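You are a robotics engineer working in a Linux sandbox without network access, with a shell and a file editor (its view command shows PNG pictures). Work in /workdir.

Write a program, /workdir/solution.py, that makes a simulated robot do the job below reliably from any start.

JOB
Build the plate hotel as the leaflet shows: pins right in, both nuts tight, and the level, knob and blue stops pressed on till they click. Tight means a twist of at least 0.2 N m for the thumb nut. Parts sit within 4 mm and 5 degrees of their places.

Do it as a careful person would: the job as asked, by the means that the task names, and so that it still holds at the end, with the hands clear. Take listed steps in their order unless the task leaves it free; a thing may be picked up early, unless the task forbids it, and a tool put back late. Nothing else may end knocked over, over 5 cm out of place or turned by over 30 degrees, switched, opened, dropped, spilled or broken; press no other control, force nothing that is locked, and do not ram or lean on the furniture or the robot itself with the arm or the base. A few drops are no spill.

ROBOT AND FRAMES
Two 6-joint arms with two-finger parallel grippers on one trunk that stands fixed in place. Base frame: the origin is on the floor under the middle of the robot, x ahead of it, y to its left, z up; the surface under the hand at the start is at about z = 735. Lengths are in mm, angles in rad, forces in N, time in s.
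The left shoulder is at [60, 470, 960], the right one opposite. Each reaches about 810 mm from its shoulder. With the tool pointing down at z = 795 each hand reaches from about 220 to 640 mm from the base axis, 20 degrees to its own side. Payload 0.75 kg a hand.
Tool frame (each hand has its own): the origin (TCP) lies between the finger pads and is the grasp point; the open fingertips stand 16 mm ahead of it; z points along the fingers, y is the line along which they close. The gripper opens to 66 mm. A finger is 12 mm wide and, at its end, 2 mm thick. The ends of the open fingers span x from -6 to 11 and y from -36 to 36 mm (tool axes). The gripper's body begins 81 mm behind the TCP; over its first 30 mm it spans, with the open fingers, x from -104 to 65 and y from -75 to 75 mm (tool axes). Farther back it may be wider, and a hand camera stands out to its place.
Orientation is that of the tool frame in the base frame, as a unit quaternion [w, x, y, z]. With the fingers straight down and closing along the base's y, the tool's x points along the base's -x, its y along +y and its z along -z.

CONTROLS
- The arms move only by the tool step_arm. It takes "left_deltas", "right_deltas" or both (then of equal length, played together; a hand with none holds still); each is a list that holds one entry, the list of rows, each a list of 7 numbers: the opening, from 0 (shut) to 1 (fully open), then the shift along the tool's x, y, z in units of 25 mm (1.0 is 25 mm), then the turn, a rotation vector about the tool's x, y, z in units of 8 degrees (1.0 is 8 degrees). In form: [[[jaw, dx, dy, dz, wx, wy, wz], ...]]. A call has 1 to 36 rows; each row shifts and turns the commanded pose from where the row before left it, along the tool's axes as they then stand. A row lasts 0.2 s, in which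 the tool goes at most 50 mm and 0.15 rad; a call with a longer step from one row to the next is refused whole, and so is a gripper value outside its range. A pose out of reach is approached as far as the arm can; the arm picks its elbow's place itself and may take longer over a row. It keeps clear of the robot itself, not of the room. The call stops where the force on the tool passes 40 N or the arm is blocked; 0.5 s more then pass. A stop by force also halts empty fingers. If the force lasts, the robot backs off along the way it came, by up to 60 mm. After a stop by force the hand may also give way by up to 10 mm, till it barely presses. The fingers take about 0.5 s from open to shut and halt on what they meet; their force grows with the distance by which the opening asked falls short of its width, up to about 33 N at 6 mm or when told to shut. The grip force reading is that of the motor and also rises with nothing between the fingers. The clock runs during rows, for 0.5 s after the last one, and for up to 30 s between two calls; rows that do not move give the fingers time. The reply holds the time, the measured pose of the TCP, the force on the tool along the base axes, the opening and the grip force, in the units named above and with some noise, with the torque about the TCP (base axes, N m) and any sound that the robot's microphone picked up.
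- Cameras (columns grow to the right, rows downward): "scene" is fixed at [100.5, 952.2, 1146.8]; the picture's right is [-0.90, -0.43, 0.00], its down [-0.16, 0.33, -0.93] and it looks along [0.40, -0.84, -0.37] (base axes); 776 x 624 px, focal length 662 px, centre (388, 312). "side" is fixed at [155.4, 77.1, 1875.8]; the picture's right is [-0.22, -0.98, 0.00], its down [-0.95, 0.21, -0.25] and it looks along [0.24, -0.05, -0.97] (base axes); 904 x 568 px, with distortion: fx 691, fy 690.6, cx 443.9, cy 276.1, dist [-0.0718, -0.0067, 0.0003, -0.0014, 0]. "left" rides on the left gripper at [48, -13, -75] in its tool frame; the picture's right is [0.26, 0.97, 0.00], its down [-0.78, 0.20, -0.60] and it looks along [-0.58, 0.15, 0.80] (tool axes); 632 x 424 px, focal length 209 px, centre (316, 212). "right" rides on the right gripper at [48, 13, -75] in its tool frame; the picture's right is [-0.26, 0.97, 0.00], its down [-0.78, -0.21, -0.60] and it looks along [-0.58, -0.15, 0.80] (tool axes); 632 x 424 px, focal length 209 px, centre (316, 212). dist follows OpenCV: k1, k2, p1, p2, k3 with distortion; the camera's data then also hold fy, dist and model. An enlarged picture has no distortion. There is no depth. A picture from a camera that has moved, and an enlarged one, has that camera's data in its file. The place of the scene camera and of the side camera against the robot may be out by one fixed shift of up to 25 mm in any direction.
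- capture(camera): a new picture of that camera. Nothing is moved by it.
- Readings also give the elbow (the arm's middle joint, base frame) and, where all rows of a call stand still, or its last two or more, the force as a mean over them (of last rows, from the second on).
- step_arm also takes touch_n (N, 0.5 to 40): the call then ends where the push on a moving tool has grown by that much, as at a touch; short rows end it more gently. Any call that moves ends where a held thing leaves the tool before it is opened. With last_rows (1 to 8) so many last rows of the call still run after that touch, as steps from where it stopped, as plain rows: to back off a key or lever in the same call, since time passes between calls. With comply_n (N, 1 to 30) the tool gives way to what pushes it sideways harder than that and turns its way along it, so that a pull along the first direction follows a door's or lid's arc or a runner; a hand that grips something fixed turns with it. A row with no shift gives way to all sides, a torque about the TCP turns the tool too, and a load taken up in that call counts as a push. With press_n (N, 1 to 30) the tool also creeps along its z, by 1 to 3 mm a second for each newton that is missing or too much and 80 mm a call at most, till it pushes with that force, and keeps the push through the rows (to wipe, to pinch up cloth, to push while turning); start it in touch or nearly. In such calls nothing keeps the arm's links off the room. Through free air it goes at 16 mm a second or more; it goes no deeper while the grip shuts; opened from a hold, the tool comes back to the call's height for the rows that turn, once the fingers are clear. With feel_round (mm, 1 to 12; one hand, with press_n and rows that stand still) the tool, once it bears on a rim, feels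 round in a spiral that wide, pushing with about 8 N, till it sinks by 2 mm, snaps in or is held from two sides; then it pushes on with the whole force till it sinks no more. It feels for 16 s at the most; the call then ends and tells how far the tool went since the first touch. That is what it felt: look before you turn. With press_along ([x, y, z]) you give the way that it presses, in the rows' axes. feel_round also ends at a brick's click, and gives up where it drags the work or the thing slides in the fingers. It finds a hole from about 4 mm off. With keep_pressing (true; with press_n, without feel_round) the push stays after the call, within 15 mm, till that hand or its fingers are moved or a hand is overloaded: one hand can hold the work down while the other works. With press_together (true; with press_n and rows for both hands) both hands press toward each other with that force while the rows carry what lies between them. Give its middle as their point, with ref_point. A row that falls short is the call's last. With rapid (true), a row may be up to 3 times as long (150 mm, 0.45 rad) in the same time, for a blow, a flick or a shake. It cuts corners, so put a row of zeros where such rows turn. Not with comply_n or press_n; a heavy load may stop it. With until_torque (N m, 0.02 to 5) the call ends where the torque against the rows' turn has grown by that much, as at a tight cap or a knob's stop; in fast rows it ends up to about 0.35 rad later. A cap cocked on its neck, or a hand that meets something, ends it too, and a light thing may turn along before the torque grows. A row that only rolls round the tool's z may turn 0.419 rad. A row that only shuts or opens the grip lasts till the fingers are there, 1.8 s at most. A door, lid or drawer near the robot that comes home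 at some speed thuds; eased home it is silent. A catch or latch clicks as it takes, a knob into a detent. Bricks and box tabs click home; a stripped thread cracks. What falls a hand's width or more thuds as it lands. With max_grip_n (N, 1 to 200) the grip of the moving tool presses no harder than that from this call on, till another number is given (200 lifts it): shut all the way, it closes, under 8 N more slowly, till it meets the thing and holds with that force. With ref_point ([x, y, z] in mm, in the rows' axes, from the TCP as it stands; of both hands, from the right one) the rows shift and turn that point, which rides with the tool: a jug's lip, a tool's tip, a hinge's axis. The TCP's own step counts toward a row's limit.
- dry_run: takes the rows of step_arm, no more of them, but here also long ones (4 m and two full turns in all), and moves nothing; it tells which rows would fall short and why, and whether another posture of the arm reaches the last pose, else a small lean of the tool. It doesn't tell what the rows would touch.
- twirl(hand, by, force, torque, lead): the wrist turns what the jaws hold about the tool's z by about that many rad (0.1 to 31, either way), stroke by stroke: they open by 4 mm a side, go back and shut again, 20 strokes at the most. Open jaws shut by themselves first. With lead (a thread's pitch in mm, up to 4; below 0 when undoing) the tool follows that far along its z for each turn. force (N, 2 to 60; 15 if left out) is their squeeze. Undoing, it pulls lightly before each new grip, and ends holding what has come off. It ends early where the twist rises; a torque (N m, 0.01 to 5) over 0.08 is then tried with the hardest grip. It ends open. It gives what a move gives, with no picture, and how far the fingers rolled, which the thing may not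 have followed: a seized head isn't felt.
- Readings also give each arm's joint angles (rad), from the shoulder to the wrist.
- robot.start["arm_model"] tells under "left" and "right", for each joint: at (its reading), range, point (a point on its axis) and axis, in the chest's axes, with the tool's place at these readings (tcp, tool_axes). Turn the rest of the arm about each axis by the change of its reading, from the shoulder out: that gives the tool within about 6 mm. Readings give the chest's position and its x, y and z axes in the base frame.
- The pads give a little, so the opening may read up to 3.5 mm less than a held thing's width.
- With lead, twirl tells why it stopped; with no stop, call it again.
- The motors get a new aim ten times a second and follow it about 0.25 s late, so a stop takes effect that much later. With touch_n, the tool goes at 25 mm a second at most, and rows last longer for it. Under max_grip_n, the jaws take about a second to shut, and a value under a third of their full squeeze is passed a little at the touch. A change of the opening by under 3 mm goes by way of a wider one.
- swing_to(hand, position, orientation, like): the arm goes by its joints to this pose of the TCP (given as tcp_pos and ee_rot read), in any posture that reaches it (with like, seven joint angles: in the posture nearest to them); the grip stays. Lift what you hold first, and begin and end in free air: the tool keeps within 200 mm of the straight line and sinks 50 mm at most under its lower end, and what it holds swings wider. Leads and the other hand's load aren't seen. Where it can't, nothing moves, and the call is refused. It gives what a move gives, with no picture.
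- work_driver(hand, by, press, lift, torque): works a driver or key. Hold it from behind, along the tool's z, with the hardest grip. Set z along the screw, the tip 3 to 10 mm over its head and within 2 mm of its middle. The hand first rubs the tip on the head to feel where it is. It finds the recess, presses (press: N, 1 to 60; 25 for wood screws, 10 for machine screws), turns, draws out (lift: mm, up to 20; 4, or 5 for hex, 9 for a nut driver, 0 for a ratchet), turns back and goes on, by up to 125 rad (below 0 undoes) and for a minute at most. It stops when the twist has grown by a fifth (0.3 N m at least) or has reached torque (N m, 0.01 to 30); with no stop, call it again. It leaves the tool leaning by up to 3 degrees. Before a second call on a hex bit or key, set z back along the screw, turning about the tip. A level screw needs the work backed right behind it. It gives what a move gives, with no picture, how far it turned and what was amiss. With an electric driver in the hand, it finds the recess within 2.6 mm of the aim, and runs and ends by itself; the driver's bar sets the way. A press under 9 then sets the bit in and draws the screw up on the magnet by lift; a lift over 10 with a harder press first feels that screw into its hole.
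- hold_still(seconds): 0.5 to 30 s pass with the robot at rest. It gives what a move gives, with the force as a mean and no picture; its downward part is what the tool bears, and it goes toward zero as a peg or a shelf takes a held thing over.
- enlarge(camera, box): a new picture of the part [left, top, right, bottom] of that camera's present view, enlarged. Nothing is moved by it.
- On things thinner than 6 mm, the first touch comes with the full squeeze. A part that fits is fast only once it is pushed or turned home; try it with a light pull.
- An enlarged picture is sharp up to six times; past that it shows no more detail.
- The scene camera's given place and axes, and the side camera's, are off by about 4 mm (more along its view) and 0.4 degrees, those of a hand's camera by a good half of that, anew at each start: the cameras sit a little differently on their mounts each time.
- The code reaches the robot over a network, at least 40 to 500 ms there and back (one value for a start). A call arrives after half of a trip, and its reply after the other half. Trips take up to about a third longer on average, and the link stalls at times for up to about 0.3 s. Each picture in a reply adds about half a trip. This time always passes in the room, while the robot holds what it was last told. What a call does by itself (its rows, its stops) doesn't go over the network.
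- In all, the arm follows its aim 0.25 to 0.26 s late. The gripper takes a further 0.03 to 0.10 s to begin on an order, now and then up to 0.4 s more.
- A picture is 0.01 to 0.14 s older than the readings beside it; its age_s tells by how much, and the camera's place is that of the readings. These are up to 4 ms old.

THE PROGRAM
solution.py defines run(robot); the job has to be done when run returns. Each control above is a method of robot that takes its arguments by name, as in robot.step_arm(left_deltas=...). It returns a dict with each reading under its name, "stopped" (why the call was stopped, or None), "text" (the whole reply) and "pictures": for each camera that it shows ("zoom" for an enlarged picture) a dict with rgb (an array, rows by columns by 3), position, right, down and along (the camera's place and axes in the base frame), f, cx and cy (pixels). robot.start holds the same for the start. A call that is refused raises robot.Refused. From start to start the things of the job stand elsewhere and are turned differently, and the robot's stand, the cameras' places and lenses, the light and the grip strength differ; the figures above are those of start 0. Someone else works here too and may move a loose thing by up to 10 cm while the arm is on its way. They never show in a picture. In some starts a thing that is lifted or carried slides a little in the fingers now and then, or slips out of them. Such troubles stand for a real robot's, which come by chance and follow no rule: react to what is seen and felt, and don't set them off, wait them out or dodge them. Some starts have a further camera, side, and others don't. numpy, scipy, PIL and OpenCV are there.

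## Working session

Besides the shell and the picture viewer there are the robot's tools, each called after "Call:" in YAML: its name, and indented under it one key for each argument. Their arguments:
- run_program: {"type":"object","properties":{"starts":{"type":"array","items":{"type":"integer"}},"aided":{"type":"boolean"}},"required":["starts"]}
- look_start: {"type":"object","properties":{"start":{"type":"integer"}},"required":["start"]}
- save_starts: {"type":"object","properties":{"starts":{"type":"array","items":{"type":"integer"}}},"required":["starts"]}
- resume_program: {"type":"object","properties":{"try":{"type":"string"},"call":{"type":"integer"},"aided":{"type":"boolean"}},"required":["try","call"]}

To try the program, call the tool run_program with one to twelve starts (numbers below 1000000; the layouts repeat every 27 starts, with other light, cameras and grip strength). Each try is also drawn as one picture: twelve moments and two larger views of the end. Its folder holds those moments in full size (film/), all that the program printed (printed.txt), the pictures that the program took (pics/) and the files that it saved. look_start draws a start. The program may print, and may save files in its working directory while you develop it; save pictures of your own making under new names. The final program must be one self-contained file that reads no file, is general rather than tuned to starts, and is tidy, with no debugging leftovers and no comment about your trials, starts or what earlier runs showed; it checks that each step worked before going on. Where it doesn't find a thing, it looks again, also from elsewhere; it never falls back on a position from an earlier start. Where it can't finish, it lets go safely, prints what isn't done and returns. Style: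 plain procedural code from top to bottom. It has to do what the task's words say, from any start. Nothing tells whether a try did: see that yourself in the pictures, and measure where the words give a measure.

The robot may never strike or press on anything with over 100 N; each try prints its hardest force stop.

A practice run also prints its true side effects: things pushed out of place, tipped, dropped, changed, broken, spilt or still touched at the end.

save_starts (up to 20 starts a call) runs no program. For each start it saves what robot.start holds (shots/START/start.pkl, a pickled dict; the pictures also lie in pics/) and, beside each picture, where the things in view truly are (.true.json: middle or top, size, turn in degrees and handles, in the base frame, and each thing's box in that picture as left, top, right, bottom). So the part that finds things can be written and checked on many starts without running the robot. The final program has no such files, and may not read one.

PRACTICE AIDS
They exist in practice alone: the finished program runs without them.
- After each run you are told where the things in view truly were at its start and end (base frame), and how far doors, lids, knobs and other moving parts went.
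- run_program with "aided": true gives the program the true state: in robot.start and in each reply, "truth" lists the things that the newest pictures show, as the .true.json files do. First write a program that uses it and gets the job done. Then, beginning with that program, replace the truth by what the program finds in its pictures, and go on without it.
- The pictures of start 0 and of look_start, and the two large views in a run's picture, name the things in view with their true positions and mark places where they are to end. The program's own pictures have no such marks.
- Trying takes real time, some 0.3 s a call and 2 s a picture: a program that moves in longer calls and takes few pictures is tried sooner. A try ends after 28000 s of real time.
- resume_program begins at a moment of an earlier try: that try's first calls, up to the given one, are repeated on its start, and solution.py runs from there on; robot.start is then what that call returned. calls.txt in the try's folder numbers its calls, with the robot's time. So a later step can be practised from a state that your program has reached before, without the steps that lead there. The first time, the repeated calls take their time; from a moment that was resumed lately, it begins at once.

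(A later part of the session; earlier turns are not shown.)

```bash
cd /workdir; cat src/i_find.py
```

```text
# ---------------------------------------------------------------- finding things on the table

KIT = {"foot": 1, "leaflet": 1, "nest": 4, "upright": 2, "bar": 1, "target": 1,
       "knob": 1, "level": 1, "pin": 2, "stop": 4, "post": 1, "nut": 2}
COLOURS = {"knob": "red", "level": "green", "pin": "yellow", "stop": "blue", "post": "dark", "nut": "dark"}
SEARCH = {"foot": ((0, 2 * pi), [0]), "leaflet": ((-2, -1.1), [0]), "bar": ((0, pi), [0]),
          **dict.fromkeys(("nest", "upright"), ((0, pi), [0, pi])),
          "pin": ((0, pi), [a + b for a in (0, pi) for b in (0, 0.4, -0.4)]),
          **dict.fromkeys(("post", "target"), ((0, pi), [0, 0.5, -0.5]))}
WHOLE_TABLE = 530, 0, 750


def table_points(arm, uv, height=TABLE):
    """Where the rays through these pixels meet a level plane; far away for those that miss it."""
    camera = place(arm.camera)
    rays = np.c_[(uv - arm.lens.centre) / arm.lens.f, np.ones(len(uv))] @ camera[:3, :3].T
    return camera[:3, 3] + rays * (camera[2, 3] - height) / np.maximum(-rays[:, 2:], 0.05)


def ground_under(points):
    """The height of the table, or of the foot's plate, below each of these points."""
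    on_plate = [(np.abs(apply(inv(place(foot)), points)[:, :2]) < (165, 100)).all(1) for foot in things_of("foot")]
    return TABLE + 14 * sum(on_plate, np.zeros(len(points)))


def colour_classes(tone, bench):
    """How well each pixel fits each class of colour, judged against the blue of the table."""
    red, green, blue = np.moveaxis(tone, 2, 0)
    light, warm, fresh = (red + green + blue) / 3, red - blue, green - (red + blue) / 2
    bluish = bench & (warm < np.percentile(warm[bench], 12) + 0.07)
    warm, fresh = warm - np.median(warm[bluish]), fresh - np.median(fresh[bluish])
    plain = (bench & (np.abs(warm) < 0.07)).astype(np.float32)
    total, weight = [cv2.blur(m, (121, 121)) for m in (plain * light, plain)]
    light = light - (total + 0.02 * np.median(light[bluish])) / (weight + 0.02)
    table = ramp(np.abs(warm), 0.17, 0.09) * ramp(light, 0.3, 0.15) * ramp(light, -0.9, -0.6)
    return dict(table=table, solid=1 - table, blue=ramp(warm, -0.1, -0.3),
                dark=ramp(light, -0.25, -0.55) * ramp(warm, 0, 0.12) * ramp(warm, 0.8, 0.6),
                red=ramp(warm, 0.5, 0.8) * ramp(fresh, -0.08, -0.2),
                green=ramp(warm, 0.15, 0.35) * ramp(fresh - 0.5 * warm, -0.17, -0.08) * ramp(fresh, 0.04, 0.12),
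                yellow=ramp(warm, 0.4, 0.65) * ramp(fresh, -0.06, 0.04) * ramp(fresh - 0.5 * warm, -0.08, -0.17))


def ground_in_view(arm, height):
    """Masks of the camera's view: where the ground of this height could show, and which of that is the bench."""
    camera, size = place(arm.camera), tuple(int(v) for v in arm.lens.size)
    uv = np.stack(np.meshgrid(np.arange(1.5, size[0], 4), np.arange(1.5, size[1], 4)), -1)
    points = table_points(arm, uv.reshape(-1, 2), height)
    free = unhidden(apply(inv(camera), points + 2 * EZ), blockers_for(arm, None, camera))
    free &= ground_under(points) == height
    bench = free & (np.abs(points[:, :2] - (530, 0)) < (360, 620)).all(1)
    return [cv2.resize(m.reshape(uv.shape[:2]).astype(np.uint8), size) for m in (free, bench)]


def edge_map(picture):
    slope = norm([cv2.Sobel(picture.tone, -1, dx, 1 - dx, scale=1 / 8) for dx in (0, 1)], axis=(0, 3))
    return cv2.dilate(ramp(slope, 0.02, 0.06), np.ones((5, 5)))


def colour_maps(arm, pictures):
    """The classes of colour and the edges over the camera's whole view.

    "free" marks where the table could show, and "bare" where it or the foot's plate should show no edge.
    """
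    (free, bench), (plate, _) = ground_in_view(arm, TABLE), ground_in_view(arm, TABLE + 14)
    bare = cv2.erode(free, np.ones((5, 5))) | cv2.erode(plate, np.ones((5, 5)))
    maps = {"free": np.zeros(free.shape, np.float32)}
    for picture in pictures:
        scale = arm.lens.f / picture.f
        M = np.c_[np.eye(2) * scale, arm.lens.centre - picture.centre * scale]
        tone, edge = [cv2.warpAffine(image, M, free.shape[::-1], flags=cv2.INTER_NEAREST)
                      for image in (picture.tone, edge_map(picture))]
        shown = tone[..., 0] > 0
        if bench[shown].sum() > 500:
            for name, image in dict(colour_classes(tone, shown & (bench > 0)), edge=edge, free=free, bare=bare).items():
                maps.setdefault(name, 0 * maps["free"])[shown] = image[shown]
    return maps


def probes_of(thing, rest):
    """Pairs of a colour and points of a resting thing that show it: first inside it, then beside it."""
    kind, shape, back = thing.kind, thing.shape, inv(rest)
    large = kind in ("foot", "leaflet")
    margin, top = (7, 70) if large else (5, np.inf)
    points = np.random.RandomState(0).uniform(shape.lo - 2 * margin, shape.hi + 2 * margin, (20000, 3))
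    depth, feet = depth_outside(shape, points), apply(back, apply(rest, points) * (1, 1, 0))
    covered = sight_blocked(shape, apply(back, 1e4 * EZ), feet, 0.8 * margin).any(1)
    rim = np.minimum(points - shape.lo, shape.hi - points)[:, shape.hi - shape.lo > 100].min(1, initial=99)
    points = apply(rest, points)
    low = (points[:, 2] > 0) & (points[:, 2] < top)
    inside = points[(depth < -1) & low & ((rim > 5) & (rim < 16) if large else True)]
    beside = points[(depth > margin) & (depth < 1.5 * margin) & low & ~covered]
    probes = [(COLOURS.get(kind, "solid"), inside[:40]), ("table", beside[:40])]
    return probes + [("dark", points[(depth < 0) & (points[:, 2] > 22)][:24])] * (kind == "foot")


def map_values(arm, image, points):
    """The image's values at rows of points in the room; zero outside it."""
    uv = project(arm.lens, apply(inv(place(arm.camera)), points)).astype(np.float32)
    return np.vstack([cv2.remap(image, uv[k:k + 30000], None, cv2.INTER_NEAREST) for k in range(0, len(uv), 30000)])


def likely_spots(arm, maps, probes, turns, near, count):
    """The places and turns on the table where the probes best fit the colours; near is (x, y, radius)."""
    colour, inside = probes[0]
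    size = norm(inside[:, :2], axis=1).max()
    step = np.clip(size / 20, 2.5, 7)
    grid = np.stack(np.meshgrid(*[np.arange(c - near[2], c + near[2], step) for c in near[:2]], [TABLE]), -1)
    grid = grid.reshape(-1, 3)
    grid[:, 2] = ground_under(grid)
    nearby = cv2.dilate(maps[colour] * maps["free"], np.ones((9, 9) if size > 60 else (1, 1)))
    grid = grid[(np.abs(grid[:, :2] - (530, 0)) < (360, 720)).all(1)
                & (map_values(arm, nearby, grid[:, None] + np.percentile(inside[:, 2], 25) * EZ)[:, 0] > 0.4)]
    if not len(grid):
        return []
    turns = np.arange(*turns, np.clip(2.2 * step / size, 0.07, 0.4))
    scores = np.ones((len(turns), len(grid)))
    for colour, points in probes:
        image = (maps[colour] - 0.6) * maps["free"]
        scores *= [1 + map_values(arm, image, grid[:, None] + points @ rot_z(a).T).mean(1) / 0.6 for a in turns]
    found = []
    while len(found) < count and scores.max() > 1.25:
        a, k = np.unravel_index(scores.argmax(), scores.shape)
        found.append(pose(rot_z(turns[a]), grid[k]))
        scores[:, norm(grid - grid[k], axis=1) < 20 + size / 3] = 0
    return found


def set_on_table(thing, T, doubt):
    """Believes the thing to rest at T, give or take doubt in mm and a hundredth of that in rad.

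    One that has fallen may be propped up.
    """
    thing.parent, thing.local = None, T
    propped = [size_of(thing.shape) / 20, 0.08, 0.08] if thing.fallen else [0.3, 0.003, 0.003]
    level = [5, 0.04, 0.04] if thing.kind == "leaflet" else propped
    loosen(thing, spread_at(upright_frame(thing), [doubt, doubt, *level, doubt / 100]), 0)


def may_clash(thing, other):
    """Whether the thing cannot be where the other is believed to be. One that falls knocks smaller ones away."""
    knocked = thing.fallen and other.parent is None and size_of(other.shape) < size_of(thing.shape) / 2
    return not (knocked or other.kind in ("unseen", "stand") or (thing.kind, other.kind) == ("target", "holder"))


def rate_guess(arm, pictures, maps, thing, spot, rest, probes):
    """Fits the thing as resting near the spot; the fit's merit is zero if it is not there."""
    kind, shape = thing.kind, thing.shape
    set_on_table(thing, spot @ rest, 30)
    fit = fit_thing(arm, pictures, thing, np.clip(norm(shape.hi) / 20, 3, 10))
    if thing.fallen and is_long(thing) and fit.match > 0.5:
        fit = fit_thing(arm, pictures, thing, thorough=True)
    fit.guess, T = thing.local, thing.local @ twist_pose(fit.change)
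    inside, beside = [apply(T @ inv(rest), points)[None] for _, points in probes[:2]]
    shown = map_values(arm, maps["free"], np.hstack([inside, inside, beside])).mean()
    filled = map_values(arm, maps[probes[0][0]], inside).mean()
    others = gather([body_of(t) for t in room.things if may_clash(thing, t)])
    least = 0.4 if thing.fallen else {"foot": 0.6, "leaflet": 0.6, "nest": 0.75, "upright": 0.75}.get(kind, 0.88)
    sound = (fit.match > 0.72 and fit.count > 15 and fit.surprise < 30 and filled > (0.25 if thing.fallen else 0.45 * shown)
             and shown > least and gap([(shape, T)], others, 0) > -4)
    sunk = ground_under([apply(T, middle_of(shape))])[0] - TABLE - height_of([(shape, T)])
    fit.merit = sound * (fit.proof * (fit.weakest > 0.3) * (1 - min(abs(sunk), 15) / 60) if thing.fallen else fit.match ** 2 * fit.score)
    if room.verbose: print('   ',kind, spot[:3, 3], round(yaw_of(spot), 2), rest[2,:3].round(1), 'match',round(fit.match, 2), fit.count, round(fit.score), round(fit.proof,1), 'sur',round(fit.surprise, 1),'shown', round(shown, 2),'filled',round(filled,2),'weakest',round(fit.weakest,2),sound)
    return fit


def resting_guesses(arm, pictures, maps, thing, near):
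    """Yields the best fit of the thing, as it is laid out on the table, for each likely spot."""
    rest = KINDS[thing.kind].rest
    probes = probes_of(thing, rest)
    turns, flips = SEARCH.get(thing.kind, ((0, 0.01), [0]))
    for spot in likely_spots(arm, maps, probes, turns, near, 3):
        yield max((rate_guess(arm, pictures, maps, thing, spot @ pose(rot_z(a)), rest, probes) for a in flips),
                  key=lambda fit: fit.merit)


def propped_poses(kind):
    """The poses of a long part that has one end up on something."""
    lengthwise = np.eye(3)[np.argmax(kind.shape.hi - kind.shape.lo)]
    turns = [T[:3, :3] for T in [kind.rest] + kind.falls if abs(T[2, :3] @ lengthwise) < 0.5]
    return [laid_down(kind.shape, turn(tilt * np.cross(R @ lengthwise, EZ)) @ R)
            for R in turns for tilt in (-0.5, -0.25, 0.25, 0.5)]


def fallen_guesses(arm, pictures, maps, thing, near):
    """Yields the fits of the thing in all ways that it may have fallen, the best first."""
    kind, maps = KINDS[thing.kind], dict(maps, free=maps["bare"])
    yield from guesses_at(arm, pictures, maps, thing, near, [kind.rest] + kind.falls)
    if is_long(thing) and near is not WHOLE_TABLE:
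        yield from guesses_at(arm, pictures, maps, thing, near, propped_poses(kind))


def guesses_at(arm, pictures, maps, thing, near, rests):
    kind, fits = KINDS[thing.kind], []
    for rest in rests:
        edges = facing_edges(thing.shape, apply(inv(rest), 1e4 * EZ))
        outline = apply(rest, edges[edges[:, 13] > 0, :3])
        probes = [probes_of(thing, rest)[0], ("edge", outline[np.linspace(0, len(outline) - 1, 60).astype(int)])]
        flips = 2 if np.ptp(outline) > 100 else 1 if len(kind.turns) == 24 and abs(rest[2, 2]) > 0.9 else 8
        for spot in likely_spots(arm, maps, probes, (0, 2 * pi if flips > 1 else 0.01), near, 8 if flips == 2 else 3):
            fits += [rate_guess(arm, pictures, maps, thing, spot @ pose(rot_z(2 * pi * k / flips)), rest, probes)
                     for k in range(flips)]
    return sorted(fits, key=lambda fit: -fit.merit)


def find_in_view(arm, pictures, thing, near=WHOLE_TABLE):
    """Looks for a missing thing in these pictures."""
    maps = colour_maps(arm, pictures)
    guesses = fallen_guesses if thing.fallen else resting_guesses
    for fit in guesses(arm, pictures, maps, thing, near) if "table" in maps else ():
        if fit.merit > 0:
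            set_on_table(thing, fit.guess, 30)
            correct(fit.H, fit.S, fit.change, fit.cov)
            room.missing.remove(thing)
            room.things.append(thing)
            return True
    return False


def lose(thing):
    thing.built = False
    room.things.remove(thing)
    room.missing.append(thing)


def make_sure(arm, thing):
    """Finds a fallen thing anew from close by. False if it was a mistake."""
    middle, size = centre_of(thing), size_of(thing.shape)
    if thing.fallen and any(go_and_view(arm, middle, distance + 0.7 * size, (30, 45, 60), thing=thing)
                            for distance in (110, 200)):
        pictures = look_over(arm, apply(place(thing), skin_of(thing.shape)), 15 + size / 6)
        lose(thing)
        return find_in_view(arm, pictures, thing, (*middle[:2], 20 + size / 2))
    return True


def study(arm, near=WHOLE_TABLE):
    """Follows up the known things in the camera's view and looks for the missing ones."""
    pictures = shoot_clear_half(arm)
    for thing in sorted(room.things, key=lambda t: -norm(t.shape.hi)):
        if thing.kind in KIT and thing.kind != "leaflet":
            observe(arm, pictures, thing)
    found = []
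    for kind in KIT:
        found += itertools.takewhile(lambda thing: find_in_view(arm, pictures, thing, near),
                                     [t for t in room.missing if t.kind == kind])
    for thing in found:
        make_sure(arm, thing)


SURVEY = [((480, 130), 430, (0, 15, 30), 0), ((330, 280), 420, (0, 15), 0), ((660, 280), 400, (0, 15, 30), 0),
          ((470, 60), 300, (45,), 1), ((470, 60), 300, (45,), -1)]
SECOND_LOOKS = [((x, y), 330, (0, 15, 30), quarter) for quarter in (0, 2)
                for x, y in ((700, 480), (300, 480), (500, 450), (290, 80), (720, 100), (520, 200))]


def scan(arm, views, needed=None):
    """Studies the table from these views on the arm's side, all of them or while needed() holds."""
    for (x, y), distance, leans, quarter in views:
        if needed is None or needed():
            across = rot_z(arm.side * quarter * pi / 2) @ EY
            if go_and_view(arm, (x, -arm.side * y, TABLE), distance, leans, across):
                study(arm)


def look_for(kinds):
    """Searches the table for the missing things of these kinds."""
    def needed():
        return any(t.kind in kinds for t in room.missing)
    for views, arm in itertools.product((SECOND_LOOKS[:6], SURVEY[:3] + SECOND_LOOKS[6:]), room.arms[::-1]):
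        if needed():
            park(other_arm(arm))
            scan(arm, views, needed)
    return not needed()


def survey():
    """Finds the kit and, from seeing it in many postures, the arms' offsets."""
    unseen = add_thing("unseen", None, np.eye(4))
    for arm in room.arms:
        park(other_arm(arm))
        scan(arm, SURVEY)
    look_for(KIT)
    room.things.remove(unseen)
    mark_bench()


def mark_bench():
    """Takes the ground that the kit covers as safe to put things on."""
    points = np.vstack([apply(place(t), skin_of(t.shape)) for t in room.things if t.kind in KIT] + [[450, 0, 0]])
    room.bench = points[:, :2].min(0), points[:, :2].max(0)
```

```bash
cd /workdir; cat src/k_work.py
```

```text
# ---------------------------------------------------------------- keeping track of things that stray

def play_of(thing):
    """The covariance by which the thing may stray without being noticed."""
    if thing.parent is None:
        return spread_at(upright_frame(thing), [1.5, 1.5, 0.05, 0.001, 0.001, 0.015])
    if any(thing.parent is arm.tool for arm in room.arms):
        return spread_at(inv(thing.local) @ shift(PAD), [1.5, 0.1, 1.5, 0.006, 0.06, 0.006])
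    spread = [0.3, 0.4, 0.2, 0.015, 0.008, 0.012] if thing.kind == "upright" else [0.4, 0.4, 0.6, 0.015, 0.015, 0.015]
    return spread_at(shift(leading_end(thing.kind)), spread)


def stray(thing, scale):
    """Lets the thing stray by so many times its play: from where it was, or about its home if it has one."""
    kept = 1
    if thing.built and thing.home is not None:
        kept = np.sqrt(max(1 - scale ** 2, 0))
        thing.local = blend(thing.home, thing.local, kept)
    loosen(thing, play_of(thing) * scale ** 2, kept)


def belief():
    return room.cov.copy(), [t.local for t in room.things]


def believe(state):
    room.cov = state[0].copy()
    for thing, local in zip(room.things, state[1]):
        thing.local = local


def follow_up(arm, pictures, thing, least=0.6):
    """Observes a thing that may have strayed, and takes it to have strayed no more than it must."""
    before, fits = belief(), []
    for scale in (0.08, 1, 3.5):
        for loose in [t for t in room.things if rides_on(thing, t)]:
            stray(loose, scale)
        fit = fit_thing(arm, pictures, thing, thorough=scale > 1)
        fit.state = belief()
        believe(before)
        if fit.count < 12 and scale < 1:
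            return None
        if fit.match >= least and fit.surprise < 25:
            fits.append(fit)
    for fit in fits:
        if fit.score + 4 > 0.96 * max(other.score for other in fits):
            believe(fit.state)
            correct(fit.H, fit.S, fit.change, fit.cov)
            return True
    return False


def lies_reversed(arm, pictures, thing):
    """Whether a loose thing fits the pictures better end for end; if so, that is taken in."""
    long = thing.kind in ("nest", "upright", "pin")
    if thing.parent is not None or not (long or (thing.fallen and thing.kind in ("stop", "level"))):
        return False
    before, fits, middle = belief(), [], shift(middle_of(thing.shape))
    for angle in 0, pi:
        flip = rot_z(angle) if thing.kind in ("nest", "pin") else rot_y(angle)
        set_on_table(thing, place(thing) @ middle @ pose(flip) @ inv(middle), 12 if long else 2)
        fits.append((fit_thing(arm, pictures, thing, thorough=long), belief()))
        believe(before)
    (straight, _), (fit, state) = fits
    if fit.match < 0.75 or (fit.match < straight.match + 0.07 if long else fit.proof < straight.proof + 4):
        return False
    believe(state)
    correct(fit.H, fit.S, fit.change, fit.cov)
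    return True


def look_at(arm, thing, margin=12):
    """Whether the thing shows about where and how it is believed to be; None if that is out of sight."""
    pictures = look_over(arm, apply(place(thing), skin_of(thing.shape)), margin)
    return follow_up(arm, pictures, thing) and not lies_reversed(arm, pictures, thing)


def search_round(arm, thing, point):
    """Looks for a missing thing that may have fallen from this point."""
    thing.fallen = thing.kind != "foot" and thing.shape is not TARGET_IN_HOLDER
    for distance, leans, across in (370, (0, 15, 30), EY), (370, (0, 15, 30), EX), (300, (45, 60), None):
        if thing in room.missing and go_and_view(arm, (*point[:2], TABLE), distance, leans, across):
            study(arm, (*point[:2], 320))


def look_again(arm, thing):
    """Looks for a thing that has just been missed: where it was, then on the table round that."""
    if thing in load_of(other_arm(arm)):
        return
    middle = centre_of(thing)
    for distance, leans in (200, (0, 15, 30, 45)), (330, (0, 15, 30)), (260, (30, 45)):
        if go_and_view(arm, middle, distance, leans):
            if thing in room.things and look_at(arm, thing):
                return
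            if not thing.built and thing in room.things:
                lose(thing)
            if (thing in room.missing and find_in_view(arm, shoot_clear_half(arm), thing, (*middle[:2], 170))
                    and make_sure(arm, thing)):
                return
    if thing in room.things:
        lose(thing)
    search_round(arm, thing, middle)


# ---------------------------------------------------------------- taking a part

def steer(arm, goal, point=PAD, tolerance=0.7, tries=3):
    """Brings the tool to the goal, till this point of it is within the tolerance."""
    for _ in range(tries):
        if norm(apply(goal, point) - apply(place(arm.tool), point)) > tolerance and not glide(arm, goal):
            return False
    return True


def holds(arm, width):
    return max(width - 5, 1.2) < arm.width < width + 4


def reach_for(hand, thing, grip, approach):
    """Comes by these joint angles and shuts the fingers on the thing. Backs away and looks if that fails."""
    arm = hand.arm
    arm.jaw = min(hand.opening, OPEN)
    if not travel(arm, approach):
        return False
    seen = look_at(arm, thing)
    if seen or (seen is None and thing.fallen):
        goal = place(thing) @ grip
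        if glide(arm, goal @ shift(0, 0, -12), 14) and steer(arm, goal, PAD, 1.2):
            set_jaw(arm, 0)
            if holds(arm, hand.width):
                return True
        let_go(arm, hand.opening)
        if look_at(arm, thing):
            return False
    look_again(arm, thing)
    return False


def let_go(arm, opening):
    """Opens the fingers, leaves what they held where it is and backs away."""
    set_jaw(arm, opening - 2)
    T = place(arm.tool)
    return any(glide(arm, shift(0, 0, up) @ T @ shift(0, 0, -back))
               for back, up in ((50, 0), (30, 0), (20, 20), (0, 25)))


def grasp(plan, approach):
    """Grips the part where it is; the fingers centre and square it between them."""
    arm, part, grip, room.heard = plan.arm, plan.part, plan.pick.squared, ""
    park(other_arm(arm))
    if not reach_for(plan, part, plan.pick.grip, approach):
        return False
    if part.shape is TARGET_IN_HOLDER:
        add_thing("holder", None, place(part))
        part.shape = KINDS["target"].shape
    hand_over(part, arm.tool)
    part.built, part.local = False, part.local @ plan.pick.grip @ inv(grip)
    pads = inv(part.local) @ shift(PAD)
    loosen(part, spread_at(pads, [0.3, 2.5, 0.3, 0.04, 0.01, 0.06]))
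    measure(part, arm.tool, inv(grip), spread_at(pads, [30, 0.15, 30, 0.006, 1, 0.006]))
    return True


def take(plan):
    """Grips and lifts the part. One that is then held, but not seen where it should be, is put back."""
    if not grasp(plan, plan.pick.path[1]):
        return False
    arm, part, low = plan.arm, plan.part, place(plan.arm.tool)
    glide(arm, shift(plan.pick.poses[2][:3, 3] - plan.pick.poses[0][:3, 3]) @ low)
    if look_at(arm, part, 8):
        return True
    set_jaw(arm, 0, 3)
    if part.kind == "target" or not holds(arm, plan.width) or look_at(arm, part, 8) is not False:
        return True
    glide(arm, low)
    hand_over(part, None)
    let_go(arm, plan.opening)
    look_again(arm, part)
    return False


# ---------------------------------------------------------------- fitting a part

SNAP_FITS = "knob", "stop", "level"


def tool_at(plan, offset):
    """The tool's pose that holds the part at this offset from its seat."""
    return seat_pose(plan.seat) @ shift(offset) @ plan.put.symmetry @ inv(plan.part.local @ plan.pick.symmetry)


def offset_of(plan):
    """Where the part's leading end is, from where it belongs."""
    tip = leading_end(plan.part.kind)
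    return apply(inv(seat_pose(plan.seat)) @ place(plan.part), tip) - tip


def still_out(plan):
    return -offset_of(plan) @ plan.seat.way


def way_in_hand(plan):
    return (inv(place(plan.arm.tool)) @ seat_pose(plan.seat))[:3, :3] @ plan.seat.way


def has_snapped(plan):
    """Whether a snap fit has clicked since it was gripped, and has not popped out since."""
    return plan.seat.kind in SNAP_FITS and max(map(room.heard.rfind, ("snap", "click"))) > room.heard.rfind("pop")


def has_entered(plan):
    inside = still_out(plan) < plan.seat.depth - 3 and norm(np.cross(offset_of(plan), plan.seat.way)) < 6
    return inside or has_snapped(plan)


def is_home(plan):
    """Whether the part is right in and square; a long one must not be turned aside either."""
    kind, way = plan.seat.kind, plan.seat.way
    tilt = turn_vector(inv(seat_pose(plan.seat) @ plan.put.symmetry @ inv(plan.pick.symmetry)) @ place(plan.part))
    aside = {"nest": 2.3, "upright": 6, "bar": 6, "post": 6, "target": 6}.get(kind, 360)
    return (norm(offset_of(plan)) < 4 and still_out(plan) < 2.5
            and norm(np.cross(tilt, way)) < radians(6) and abs(tilt @ way) < radians(aside))


def look_at_fit(plan):
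    """Looks at the part's leading end and at the mouth of its seat. False if either isn't there."""
    arm, part, seat = plan.arm, plan.part, plan.seat
    tip = leading_end(part.kind)
    points = [apply(place(part), tip), apply(seat_pose(seat), tip - seat.depth * seat.way)]
    pictures = look_over(arm, points, np.clip(size_of(part.shape) / 1.5, 22, 34))
    return False not in [follow_up(arm, pictures, thing) for thing in (part, seat.parent)]


def search_pattern(way):
    """Offsets across the way, from the middle outward."""
    a, b = [axis for axis in np.eye(3) if axis @ way == 0]
    rings = (0, 3), (1.2, 5), (2.3, 4)
    return [r * (a * cos(2.4 * k + r) + b * sin(2.4 * k + r)) for r, count in rings for k in range(count)]


def hover(plan, aside):
    """Holds the part a little before the mouth of its seat. False if the hand cannot."""
    for height in 11, 5:
        if can_go_on(plan) and glide(plan.arm, tool_at(plan, aside - plan.seat.way * (plan.seat.depth + height))):
            plan.outside = plan.arm.q
            return True
    return False


def sink_to_mouth(plan, aside):
    """Brings the part just short of the mouth in short steps, so that no joint turns back."""
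    seat, corrections = plan.seat, 0
    for _ in range(6):
        above = still_out(plan) - seat.depth
        corrections += above < 4.5
        if corrections > 2 or (corrections and norm(np.cross(offset_of(plan) - aside, seat.way)) < 0.7):
            break
        height = min(above - 0.3, max(3.5, 0.55 * above))
        glide(plan.arm, tool_at(plan, aside - seat.way * (seat.depth + height)))


def enter(plan, aside, feel):
    """Tries to bring the part's leading end into the mouth of its seat, if need be by feel.

    Returns by how much it drifted aside on the way.
    """
    arm, seat, drift = plan.arm, plan.seat, np.zeros(3)
    look_at_fit(plan)
    sink_to_mouth(plan, aside)
    if holds(arm, plan.width):
        shove(arm, line_to(arm, tool_at(plan, aside - seat.way * (seat.depth - 6.5)), 2.5))
        if not has_entered(plan):
            drift = np.cross(seat.way, np.cross(offset_of(plan) - aside, seat.way))
            relax(arm)
            if feel:
                command(arm, [arm.aim], press_n=3, feel_round=3, press_along=way_in_hand(plan).tolist())
                stand_easy(arm)
        look_at_fit(plan)
    return drift


def push_along(plan, newtons):
    force = way_in_hand(plan) * newtons
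    press(plan.arm, np.r_[force, np.cross(PAD, force)])


def push_home(plan):
    """Slides the entered part to the end of its way and presses it there.

    A snap fit is pressed till it clicks, and lightly from then on, since it comes off at a slight pull.
    """
    arm, seat = plan.arm, plan.seat
    if not has_snapped(plan):
        shove(arm, line_to(arm, tool_at(plan, seat.way * 2), 5))
    for newtons in (8, 13, 18, 23, 27) if seat.kind in SNAP_FITS else (seat.force,):
        if not has_snapped(plan):
            push_along(plan, newtons)
    if seat.kind in SNAP_FITS:
        push_along(plan, 4)
    else:
        relax(arm)
    if not has_snapped(plan):
        look_at_fit(plan)
    return has_snapped(plan) if seat.kind in SNAP_FITS else is_home(plan)


def can_go_on(plan):
    """Whether the part is still held, and so that the hand can bring it home."""
    q = joints_for(plan.arm, tool_at(plan, 2 * plan.seat.way))
    return (holds(plan.arm, plan.width) and q is not None
            and gap(arm_bodies(plan.arm, q, plan.width)[2:4], all_but([plan.part]), 2) >= 2)


def insert(plan):
    """Brings the held part home from the stage, or from where it already is; else takes it back to the stage.

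    A snap fit that is in but has twice not clicked is left there, to be gripped anew.
    """
    arm, seat = plan.arm, plan.seat
    drift, pushes = np.zeros(3), 0
    for count, aside in enumerate(search_pattern(seat.way)):
        if count or not has_entered(plan):
            aside = aside - 0.6 * np.clip(drift, -2, 2)
            if not hover(plan, aside):
                break
            drift = enter(plan, aside, count in (5, 9) and len(KINDS[seat.kind].turns) == 24)
        if not can_go_on(plan):
            break
        pushes += has_entered(plan)
        if has_entered(plan) and (push_home(plan) or (pushes > 1 and is_home(plan))):
            return True
    if holds(arm, plan.width):
        follow(arm, steps_between(arm, arm.q, plan.outside, 8, 0.1))
        glide(arm, shift(seat_pose(seat)[:3, :3] @ (seat.stage + seat.way * (seat.depth + 8))) @ place(arm.tool))
    return False


def carry(plan):
    """Takes the held part to the stage of its seat."""
    for _ in range(3):
        plan.outside = joints_for(plan.arm, tool_at(plan, plan.seat.stage))
        if holds(plan.arm, plan.width) and plan.outside is not None and travel(plan.arm, plan.outside):
            return holds(plan.arm, plan.width)
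    return False


def release(plan):
    """Leaves the part in its seat, and looks whether it stays there."""
    arm, part, seat = plan.arm, plan.part, plan.seat
    hand_over(part, seat.parent)
    part.built, part.plan = seat.parent is not None, plan
    home = seat.home @ plan.put.symmetry @ inv(plan.pick.symmetry)
    if part.built:
        part.home = None if part.kind == "nut" else home
        loosen(part, play_of(part))
        measure(part, seat.parent, home, play_of(part))
    else:
        set_on_table(part, shift(*part.local[:2, 3] - home[:2, 3], 0) @ home, 3)
    let_go(arm, plan.opening)
    part.fast = has_snapped(plan)
    if not look_at(arm, part):
        look_again(arm, part)


def set_down(plan):
    """Lowers the held part onto its spot on the table."""
    arm, way = plan.arm, plan.seat.way
    look_at(arm, plan.part, 8)
    steer(arm, tool_at(plan, -4 * way))
    shove(arm, line_to(arm, tool_at(plan, 3 * way), 3))
    relax(arm)
    release(plan)


def give_up(plan):
    """Gets rid of a part that did not go in: puts it on a free spot, or else back, and looks how it lies."""
    arm, part = plan.arm, plan.part
    if holds(arm, plan.width):
        room.letdowns += [plan.pick.poses[0], plan.put.poses[0]]
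        grip = shift(4 * KINDS[part.kind].rest[2, :3]) @ inv(part.local @ plan.pick.symmetry)
        held, obstacles = Record(**{**vars(plan), "grip": grip, "total": 0}), gather(surroundings(arm))
        downs = filter(None, (with_put(held, spot, obstacles, 3) for spot in free_spots(part)))
        for down in itertools.islice(downs, 8):
            if holds(arm, plan.width) and carry(down):
                return set_down(down)
    if holds(arm, plan.width) and travel(arm, plan.pick.path[2]):
        glide(arm, shift(0, 0, 3 - height_of(moving_bodies(arm, arm.q, plan.opening))) @ place(arm.tool))
    hand_over(part, None)
    lose(part)
    let_go(arm, plan.opening)
    search_round(arm, part, centre_of(part))


def fit_in(plan):
    """Inserts the held part and lets go of it. One that slips there may have stayed in the seat."""
    if insert(plan) or not holds(plan.arm, plan.width):
        release(plan)
    else:
        give_up(plan)


def seek_foot(plan):
    """Puts the held part down, clear of wherever the foot may have been moved to, and looks for that."""
    foot = things_of("foot")[0]
    leeway = add_thing("leeway", None, place(foot))
    give_up(plan)
    room.things.remove(leeway)
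    look_again(plan.arm, foot)


def move_part(plan):
    """Takes a part to its seat, or to a spot on the table."""
    if plan.seat.parent is not None:
        plan.part.seat = plan.seat
    if not take(plan):
        room.letdowns.append(plan.pick.poses[0])
    elif not carry(plan):
        give_up(plan)
    elif plan.seat.parent is None:
        set_down(plan)
    elif look_at_fit(plan) or look_at_fit(plan):
        fit_in(plan)
    elif look_at(plan.arm, plan.seat.parent) is False:
        seek_foot(plan)
    else:
        give_up(plan)


def pass_over(part):
    """Turns a part the right way up by passing it from hand to hand. False if there is no way to."""
    passes = by_cost(itertools.islice(passes_for(part), 20))
    if passes and take(passes[0].give):
        give, get = passes[0].give, passes[0].get
        held_out = travel(give.arm, give.put.path[0]) and holds(give.arm, give.width)
        get = held_out and with_pick(get, part, gather(surroundings(get.arm, [part])))
        if get and grasp(get, get.pick.path[1]):
            let_go(give.arm, give.opening)
            park(give.arm)
            (set_down if carry(get) else give_up)(get)
        else:
            park(other_arm(give.arm))
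            give_up(give)
    return bool(passes)


def press_in_again(part):
    """Grips a part that is in its seat and pushes it home once more.

    A snap fit that is home, and makes no sound under the full force, has clicked unheard before.
    """
    plan = part.plan
    approach = joints_for(plan.arm, place(part) @ plan.pick.grip @ shift(0, 0, -50))
    if approach is not None and grasp(plan, approach):
        fit_in(plan)
        part.fast = part.built and (part.fast or (is_home(plan) and "pop" not in room.heard))
```

```bash
cd /workdir; cat src/j_grip.py src/z_run.py
```

```text
# ---------------------------------------------------------------- choosing a grip
# A seat says where a kind of part belongs in a parent. The part enters along the seat's way,
# by its depth, and waits for that at the stage. Once it is let go, it comes to rest at its home.

BACK_OFF, SPARE, LOW_LEAN = 65, 14, radians(70)


def make_seat(kind, parent, at, depth, force, way=-EZ, aside=None):
    stage = -way * (depth + 28) if aside is None else aside - way * (depth + 8)
    return Record(kind=kind, parent=parent, local=shift(at), home=shift(at), depth=depth, force=force, way=way, stage=stage)


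def seat_pose(seat):
    return seat.local if seat.parent is None else place(seat.parent) @ seat.local


@functools.cache
def grips_of(kind, sort="fine"):
    """The tool's poses on the part, each with the width that it grips."""
    found, rest, is_round = [], KINDS[kind].rest, len(KINDS[kind].turns) == 24
    for point, across, width in KINDS[kind].grips.get(sort, ()):
        for angle, flip in itertools.product(np.arange(48 if not is_round else 1 if across[2] else 25) * pi / 24, BOTH):
            along, closing = turn(across * angle) @ (EX if across[2] else -EZ), flip * across
            R = np.c_[np.cross(closing, along), closing, along]
            grip = pose(R, point - R @ PAD)
            grip = grip if sort == "spare" else shift(rest[2, :3] * lift_for(rest @ grip, width, 0)) @ grip
            if (sort == "spare" or lean_of(rest @ grip) < LOW_LEAN) and gap(
                    finger_bodies(grip, width + 5) + [(HAND, grip)], gather([(KINDS[kind].shape, np.eye(4))]), 1) > 0:
                found.append((grip, width))
    return found


def lift_for(tool, width, ground):
    """By how much the tool has to be raised for its open fingertips to clear the ground."""
    lowest = tool[2] @ (3.05, 0, 15.7, 1) - np.abs(tool[2, :2]) @ (4.75, (width + SPARE) / 2 + 2)
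    return max(0, ground + 2.5 - lowest)


def lean_of(T):
    return np.arccos(np.clip(-T[2, 2], -1, 1))


def reach_through(arm, poses):
    """The joint angles for these tool poses and their awkwardness, if they join up."""
    path = []
    for T in poses:
        path.append(joints_for(arm, T))
        if path[-1] is None or np.abs(path[-1] - path[0]).max() > 1.1:
            return None
    return Record(poses=poses, path=path, cost=max(awkwardness(q) for q in path))


def pick_options(plan, part):
    """Ways to take the part by the plan's grip: tool poses for gripping, coming and lifting.

    The grip is raised as far as the ground asks for; for a thin part the fingertips then go down to it.
    A small fallen part may be gripped askew, since it turns between the fingers, and is drawn out backward.
    """
    found, T, ground = [], place(part), ground_under([centre_of(part)])[0]
    skews = (0, -0.4, 0.4) if part.fallen and len(KINDS[part.kind].turns) > 2 and not is_upright(part) else (0,)
    for symmetry, skew in itertools.product(KINDS[part.kind].turns, skews):
        square = T @ symmetry @ plan.grip
        lift = lift_for(square, plan.width, ground)
        if lean_of(square) < LOW_LEAN and lift < 9:
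            pads = shift(apply(square, PAD))
            tool = pads @ pose(rot_z(skew), lift * EZ) @ inv(pads) @ square
            back = tool @ shift(0, 0, -BACK_OFF)
            option = reach_through(plan.arm, [tool, back, back if part.fallen else shift(0, 0, 45) @ tool])
            if option:
                dip = shift(0, 0, -np.clip(lift - 4.5, 0, 2.5))
                option.symmetry, option.grip = symmetry, inv(T) @ dip @ tool
                option.squared = inv(T) @ dip @ shift(0, 0, lift) @ square
                option.cost += 0.6 * lean_of(tool) ** 2 + 0.25 * lift + 2 * abs(skew)
                found.append(option)
    return sorted(found, key=lambda option: option.cost)


def seat_options(arm, seat, grip):
    """Ways to seat a part by this grip: tool poses for seated, leaving and waiting at the stage."""
    found, goal = [], seat_pose(seat)
    least, most = (-LOW_LEAN, LOW_LEAN) if seat.parent is None else KINDS[seat.kind].tilts
    for symmetry in KINDS[seat.kind].turns:
        tool = goal @ symmetry @ grip
        if least <= np.copysign(lean_of(tool), tool[2, 0]) <= most:
            option = reach_through(arm, [tool, tool @ shift(0, 0, -50), shift(goal[:3, :3] @ seat.stage) @ tool])
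            if option:
                option.symmetry = symmetry
                found.append(option)
    return sorted(found, key=lambda option: option.cost)


def letdowns_at(T):
    """How often the tool has failed at about this pose."""
    misses = [twist_of(inv(other) @ T) for other in room.letdowns]
    return sum(norm(miss[:3]) < 15 and norm(miss[3:]) < 0.4 for miss in misses)


def crowding(plan, option, obstacles):
    """A cost for passing close to things, infinite if the hand would touch one, and for poses that have failed."""
    q, cost = option.path, 0
    for angles in q[0], (q[0] + q[1]) / 2, q[1], q[2]:
        bodies = arm_bodies(plan.arm, angles, min(plan.opening, OPEN))
        tips, hand = gap(bodies[:2], obstacles, 9), gap(bodies[2:4], obstacles, min(20, height_of(bodies[2:4])))
        if tips < 2 or hand < 7 or height_of(bodies[:2]) < 2:
            return np.inf
        cost = max(cost, (9 - tips) / 5 + (20 - hand) / 12)
    return cost + 0.8 * letdowns_at(option.poses[0])


def seen_near(arm, shape, T, point, blockers):
    """How many of the shape's edge samples near a point show; all as seen from the camera."""
    edges = edges_in_view([arm.lens], [(shape, np.eye(4))], T, blockers, 1)
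    return (norm(apply(T, edges[:, :3]) - point, axis=1) < 35).sum()


def blindness(arm, seat, option, grip, width):
    """A cost for not seeing the seat and the part's leading end from the stage."""
    if seat.parent is None:
        return 0
    back, shape, goal = inv(option.poses[2] @ arm.camera.local), KINDS[seat.kind].shape, seat_pose(seat)
    fingers = [(s, back @ T, 0.8) for s, T in finger_bodies(option.poses[2], width)]
    others = [(t.shape, back @ place(t), 0.3) for t in room.things if t.built and t is not seat.parent]
    part, tip = back @ option.poses[2] @ inv(grip), leading_end(seat.kind)
    counts = [seen_near(arm, shape, part, apply(part, tip), fingers),
              seen_near(arm, seat.parent.shape, back @ place(seat.parent),
                        apply(back @ goal, tip - seat.depth * seat.way), fingers + others + [(shape, part, 0.3)])]
    return sum(1.5 * np.exp(-count / 25) for count in counts)


def leading_end(kind):
    return np.array({"nest": (0, 83, 0), "pin": (0, 29, 0)}.get(kind, (0, 0, 0)), float)


def best_of(options, penalty):
    """The cheapest of options that are sorted by cost, once a penalty is added."""
    best = None
    for option in options:
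        if best is not None and option.cost >= best.total - 0.15:
            break
        option.total = option.cost + penalty(option)
        if option.total < (np.inf if best is None else best.total):
            best = option
    return best


def all_but(parts):
    return gather([body_of(t) for t in room.things if t not in parts])


def bare_plans(kind, sort="fine", spare=SPARE):
    return [Record(arm=arm, grip=grip, width=width, opening=width + spare, total=float(sort != "fine"))
            for arm in room.arms for grip, width in grips_of(kind, sort)]


def is_upright(part):
    return not KINDS[part.kind].falls or place(part)[2, :3] @ KINDS[part.kind].rest[2, :3] > 0.7


def all_picks(part, obstacles, bound=np.inf, spare=SPARE):
    """Yields the ways to take the part by any grip."""
    plans = [plan for sort in ("fine", "rough", "spare")[:2 + part.fallen] for plan in bare_plans(part.kind, sort, spare)]
    return filter(None, (with_pick(plan, part, obstacles, bound) for plan in plans))


def best_picks(part, obstacles):
    """The ways to take the part, the cheapest first; with the fingers barely open if there is no other."""
    return by_cost(all_picks(part, obstacles)) or by_cost(all_picks(part, obstacles, spare=6))


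def with_pick(plan, part, obstacles, bound=np.inf):
    """The plan with the best way to take the part added, if the two cost less than bound."""
    options = [o for o in pick_options(plan, part) if plan.total + o.cost < bound]
    pick = best_of(options, lambda option: crowding(plan, option, obstacles))
    if pick and plan.total + pick.total < bound:
        return Record(**{**vars(plan), "part": part, "pick": pick, "total": plan.total + pick.total})
    return None


def with_put(plan, seat, obstacles, bound=np.inf):
    """The plan with the best way into the seat added, if the two cost less than bound."""
    options = [o for o in seat_options(plan.arm, seat, plan.grip) if plan.total + o.cost < bound]
    put = best_of(options, lambda option: crowding(plan, option, obstacles))
    total = plan.total + put.total if put else np.inf
    if put and seat.parent is not None:
        far_side = plan.arm.side * (seat_pose(seat) - place(things_of("foot")[0]))[1, 3] > 35
        total += blindness(plan.arm, seat, put, plan.grip, plan.width) + 3.5 * far_side
    return Record(**{**vars(plan), "seat": seat, "put": put, "total": total}) if total < bound else None


def by_cost(plans):
    return sorted(filter(None, plans), key=lambda plan: plan.total)


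def complete(halves, add, what, obstacles, bound=np.inf):
    """The cheapest plan under bound that add makes of one of the half plans, or None."""
    best = None
    for half in halves:
        if half.total < bound - 0.15:
            best = add(half, what, obstacles, bound) or best
            bound = best.total if best else bound
    return best


def ways_to_lay(part):
    """Pairs of a pose in which to let go of the part on the table and the one that it then comes to rest in.

    One that has tipped over is turned up in stages, since the hand cannot lean far near the table.
    """
    kind = KINDS[part.kind]
    if is_upright(part) or part.kind == "nest":
        return [(kind.rest, kind.rest)]
    if part.kind == "target":
        return [(kind.falls[0], kind.falls[0])]
    if part.kind == "upright":
        return [(laid_down(part.shape, rot_y(tilt) @ kind.rest[:3, :3]), kind.rest) for tilt in radians([0, -48, 48])]
    axis, slant = (EX, 40) if part.kind == "bar" else (-EY, 15)
    on_side = part.kind == "bar" or place(part)[2, 2] < -0.5
    stages = [(0, kind.rest), (slant, kind.rest)] + [(105, kind.falls[0])] * int(on_side)
    return [(laid_down(part.shape, turn(axis * radians(tilt))), rest) for tilt, rest in stages]


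def free_spots(part):
    """Yields seats on the table with room around them, in a mixed order that starts near the part."""
    obstacles = all_but([part])
    lo, hi = np.maximum(room.bench[0], (205, -620)), np.minimum(room.bench[1], (800, 620))
    draws = room.chance.uniform((*lo, -pi, 0.2, 0), (*hi, pi, 1, 200), (4000, 5))
    draws = draws[np.argsort(norm(draws[:, :2] - centre_of(part)[:2], axis=1) * draws[:, 3] + draws[:, 4])]
    for (x, y, yaw, _, _), (laid, rest) in zip(draws, itertools.cycle(ways_to_lay(part))):
        spot = make_seat(part.kind, None, (0, 0, 0), 0, 0, -laid[2, :3])
        spot.local, spot.home = [pose(rot_z(yaw), (x, y, TABLE)) @ T for T in (laid, rest)]
        outline = apply(spot.local, skin_of(part.shape))[:, :2]
        if (outline > lo).all() and (outline < hi).all() and gap([(part.shape, spot.local)], obstacles, 15) >= 15:
            yield spot


def lying_at(part, spot):
    return Record(**{**vars(part), "local": spot.home, "fallen": False})


def plan_by_table(part, puts, bound):
    """The first of two moves by way of the table that end with one of puts and cost less than bound."""
    obstacles, best = all_but([part]), None
    picks = best_picks(part, obstacles)
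    for count, spot in enumerate(free_spots(part) if picks else ()):
        if count > (40 if best else 120 if bound < np.inf else 700):
            break
        second = complete(puts, with_pick, lying_at(part, spot), obstacles, bound - picks[0].total)
        first = second and complete(picks, with_put, spot, obstacles, bound - second.total)
        if first:
            best, bound = first, first.total + second.total
            best.both = bound
    return best


def passes_for(part):
    """Yields pairs of plans: one hand holds an overturned part in the air, the other takes it and lays it down."""
    obstacles, rest = all_but([part]), KINDS[part.kind].rest
    picks, spots = best_picks(part, obstacles), list(itertools.islice(free_spots(part), 300))
    takers = by_cost(next(filter(None, (with_put(plan, spot, obstacles, 3) for spot in spots)), None)
                     for plan in bare_plans(part.kind, "spare") if picks and lean_of(rest @ plan.grip) < radians(42))
    points = room.chance.uniform((250, -90, TABLE + 130), (400, 90, TABLE + 320), (20000, 3))
    for point, R, pick in zip(points, Rotation.random(len(points), room.chance).as_matrix(), itertools.cycle(picks)):
        spot = make_seat(part.kind, None, (0, 0, 0), 0, 0)
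        spot.local = spot.home = pose(R, point) @ shift(-middle_of(part.shape))
        give = with_put(pick, spot, obstacles)
        if give and gap([(part.shape, spot.local)], obstacles, 30) >= 30:
            around = gather(obstacles.bodies + arm_bodies(give.arm, give.put.path[0], give.opening))
            get = complete([plan for plan in takers if plan.arm is not give.arm], with_pick, lying_at(part, spot), around)
            if get:
                yield Record(give=give, get=get, total=give.total + get.total)


def plan_next(parts, seats):
    """The best way to bring one of the parts into one of the seats, or first to a better spot; or None."""
    kind, obstacles = parts[0].kind, all_but(parts)
    plans = bare_plans(kind) + bare_plans(kind, "spare") * (kind == "target" and not is_upright(parts[0]))
    puts = by_cost(with_put(plan, seat, obstacles) for plan in plans for seat in seats)
    best = next(iter(by_cost(complete(puts, with_pick, part, all_but([part])) for part in parts)), None)
    if puts and not (kind == "target" and is_upright(parts[0])) and not (best and best.total < 4):
        bound = best.total - 1 if best else np.inf
        for part in sorted(parts, key=lambda part: puts[0].arm.side * centre_of(part)[1]):
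            first = plan_by_table(part, puts, bound)
            best, bound = (first, first.both - 0.5) if first else (best, bound)
    return best
# ---------------------------------------------------------------- the job

def set_up(robot):
    vars(room).update(robot=robot, cov=np.zeros((0, 0)), nodes=[], things=[], missing=[], heard="", letdowns=[],
                      chance=np.random.RandomState(0), verbose=0)
    stand = add_thing("stand", None, np.eye(4), [0.1, 0.1, 12, 0.002, 0.002, 0.001])
    room.arms = [add_arm(name, stand, robot.start) for name in ("left", "right")]
    for arm in room.arms:
        calibrate_camera(arm, make_picture(robot.start["pictures"][arm.name]))
    for kind, count in KIT.items():
        for _ in range(count):
            lose(add_thing(kind, None, np.eye(4)))
    next(t for t in room.missing if t.kind == "target").shape = TARGET_IN_HOLDER


def part_in(seat):
    return next((t for t in things_of(seat.kind, True)
                 if t.parent is seat.parent and norm(t.local[:3, 3] - seat.local[:3, 3]) < 25), None)


def is_done(part):
    """Whether a part that has been put in needs no more work."""
    return part.fast if part.kind in ("nut", *SNAP_FITS) else is_home(part.plan)


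def advance(parts, seats):
    """Makes the next move toward filling the seats, with a fallen part first. False if there is none."""
    fallen, foot = [part for part in parts if part.fallen], things_of("foot")[0]
    site = place(foot)
    if norm(site[:3, 3] - foot.site[:3, 3]) > 20:
        make_room(foot, SITE)
        return True
    own = [seat for seat in seats if any(part.seat is seat for part in fallen)]
    plan = (fallen and plan_next(fallen, own or seats)) or plan_next(parts, seats)
    if plan:
        move_part(plan)
    return (bool(plan) or any(put_aside(part, lambda t: not can_be_taken(t, site)) for part in fallen)
            or any(pass_over(part) for part in fallen if not is_upright(part)) or clear_around(parts, site))


def fill(seats):
    """Fits a part into each of the seats. Returns whether that worked."""
    kind = seats[0].kind
    for _ in range(8 * len(seats)):
        unfinished = [part for part in map(part_in, seats) if part and not is_done(part)]
        empty = [seat for seat in seats if not part_in(seat)]
        if unfinished:
            (screw_down if kind == "nut" else press_in_again)(unfinished[0])
        elif empty:
            look_for([kind, "foot"])
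            if not (things_of("foot") and things_of(kind) and advance(things_of(kind), empty)):
                return False
        else:
            return True
    return False


def steps():
    """The leaflet's steps: for each a name and the seats to fill."""
    foot = things_of("foot")[0]
    yield "uprights", [make_seat("upright", foot, (x, 75.8, 14), 40, 8) for x in (-60, 60)]
    pins = [make_seat("pin", foot, (x, 61.8, 34), 29, 8, EY) for x in (-60, 60)]
    yield "pins", pins
    yield "tie bar", [make_seat("bar", foot, (0, 75.8, 199.2), 23, 5)]
    uprights = things_of("upright", True)
    yield "thumb nuts", [make_seat("nut", upright, (0, 0, NUT_DOWN + 6.8), 6, 3) for upright in uprights]
    yield "knob", [make_seat("knob", things_of("bar", True)[0], (0, 0, 10), 12, 20)]
    for pin in things_of("pin", True):
        press_in_again(pin)
    yield "pins", pins
    for name, height in ("lower", 49.9), ("upper", 120.2):
        nests = [make_seat("nest", u, (0, -93.1, height), 21.8, 4, aside=-25 * EY) for u in uprights]
        yield name + " nests", nests
        yield name + " stops", [make_seat("stop", part_in(nest), (0, -74.6, 29.8), 10, 20) for nest in nests]
        yield name + " nests", nests
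    yield "post", [make_seat("post", foot, (138, -59.8, 14), 16, 10)]
    yield "level", [make_seat("level", foot, (-135.3, -59.8, 14), 6, 20)]
    yield "camera target", [make_seat("target", things_of("post", True)[0], (0, 0, 44), 14, 4)]


def build():
    if not (things_of("foot") and make_room(things_of("foot")[0], SITE)):
        print("Not done: the foot could not be found or brought into reach, and nothing is built.")
        return
    for name, seats in steps():
        if not fill(seats):
            print("Not done:", name, "and the steps after it.")
            return


def run(robot):
    set_up(robot)
    survey()
    build()
    for arm in room.arms:
        park(arm)
```

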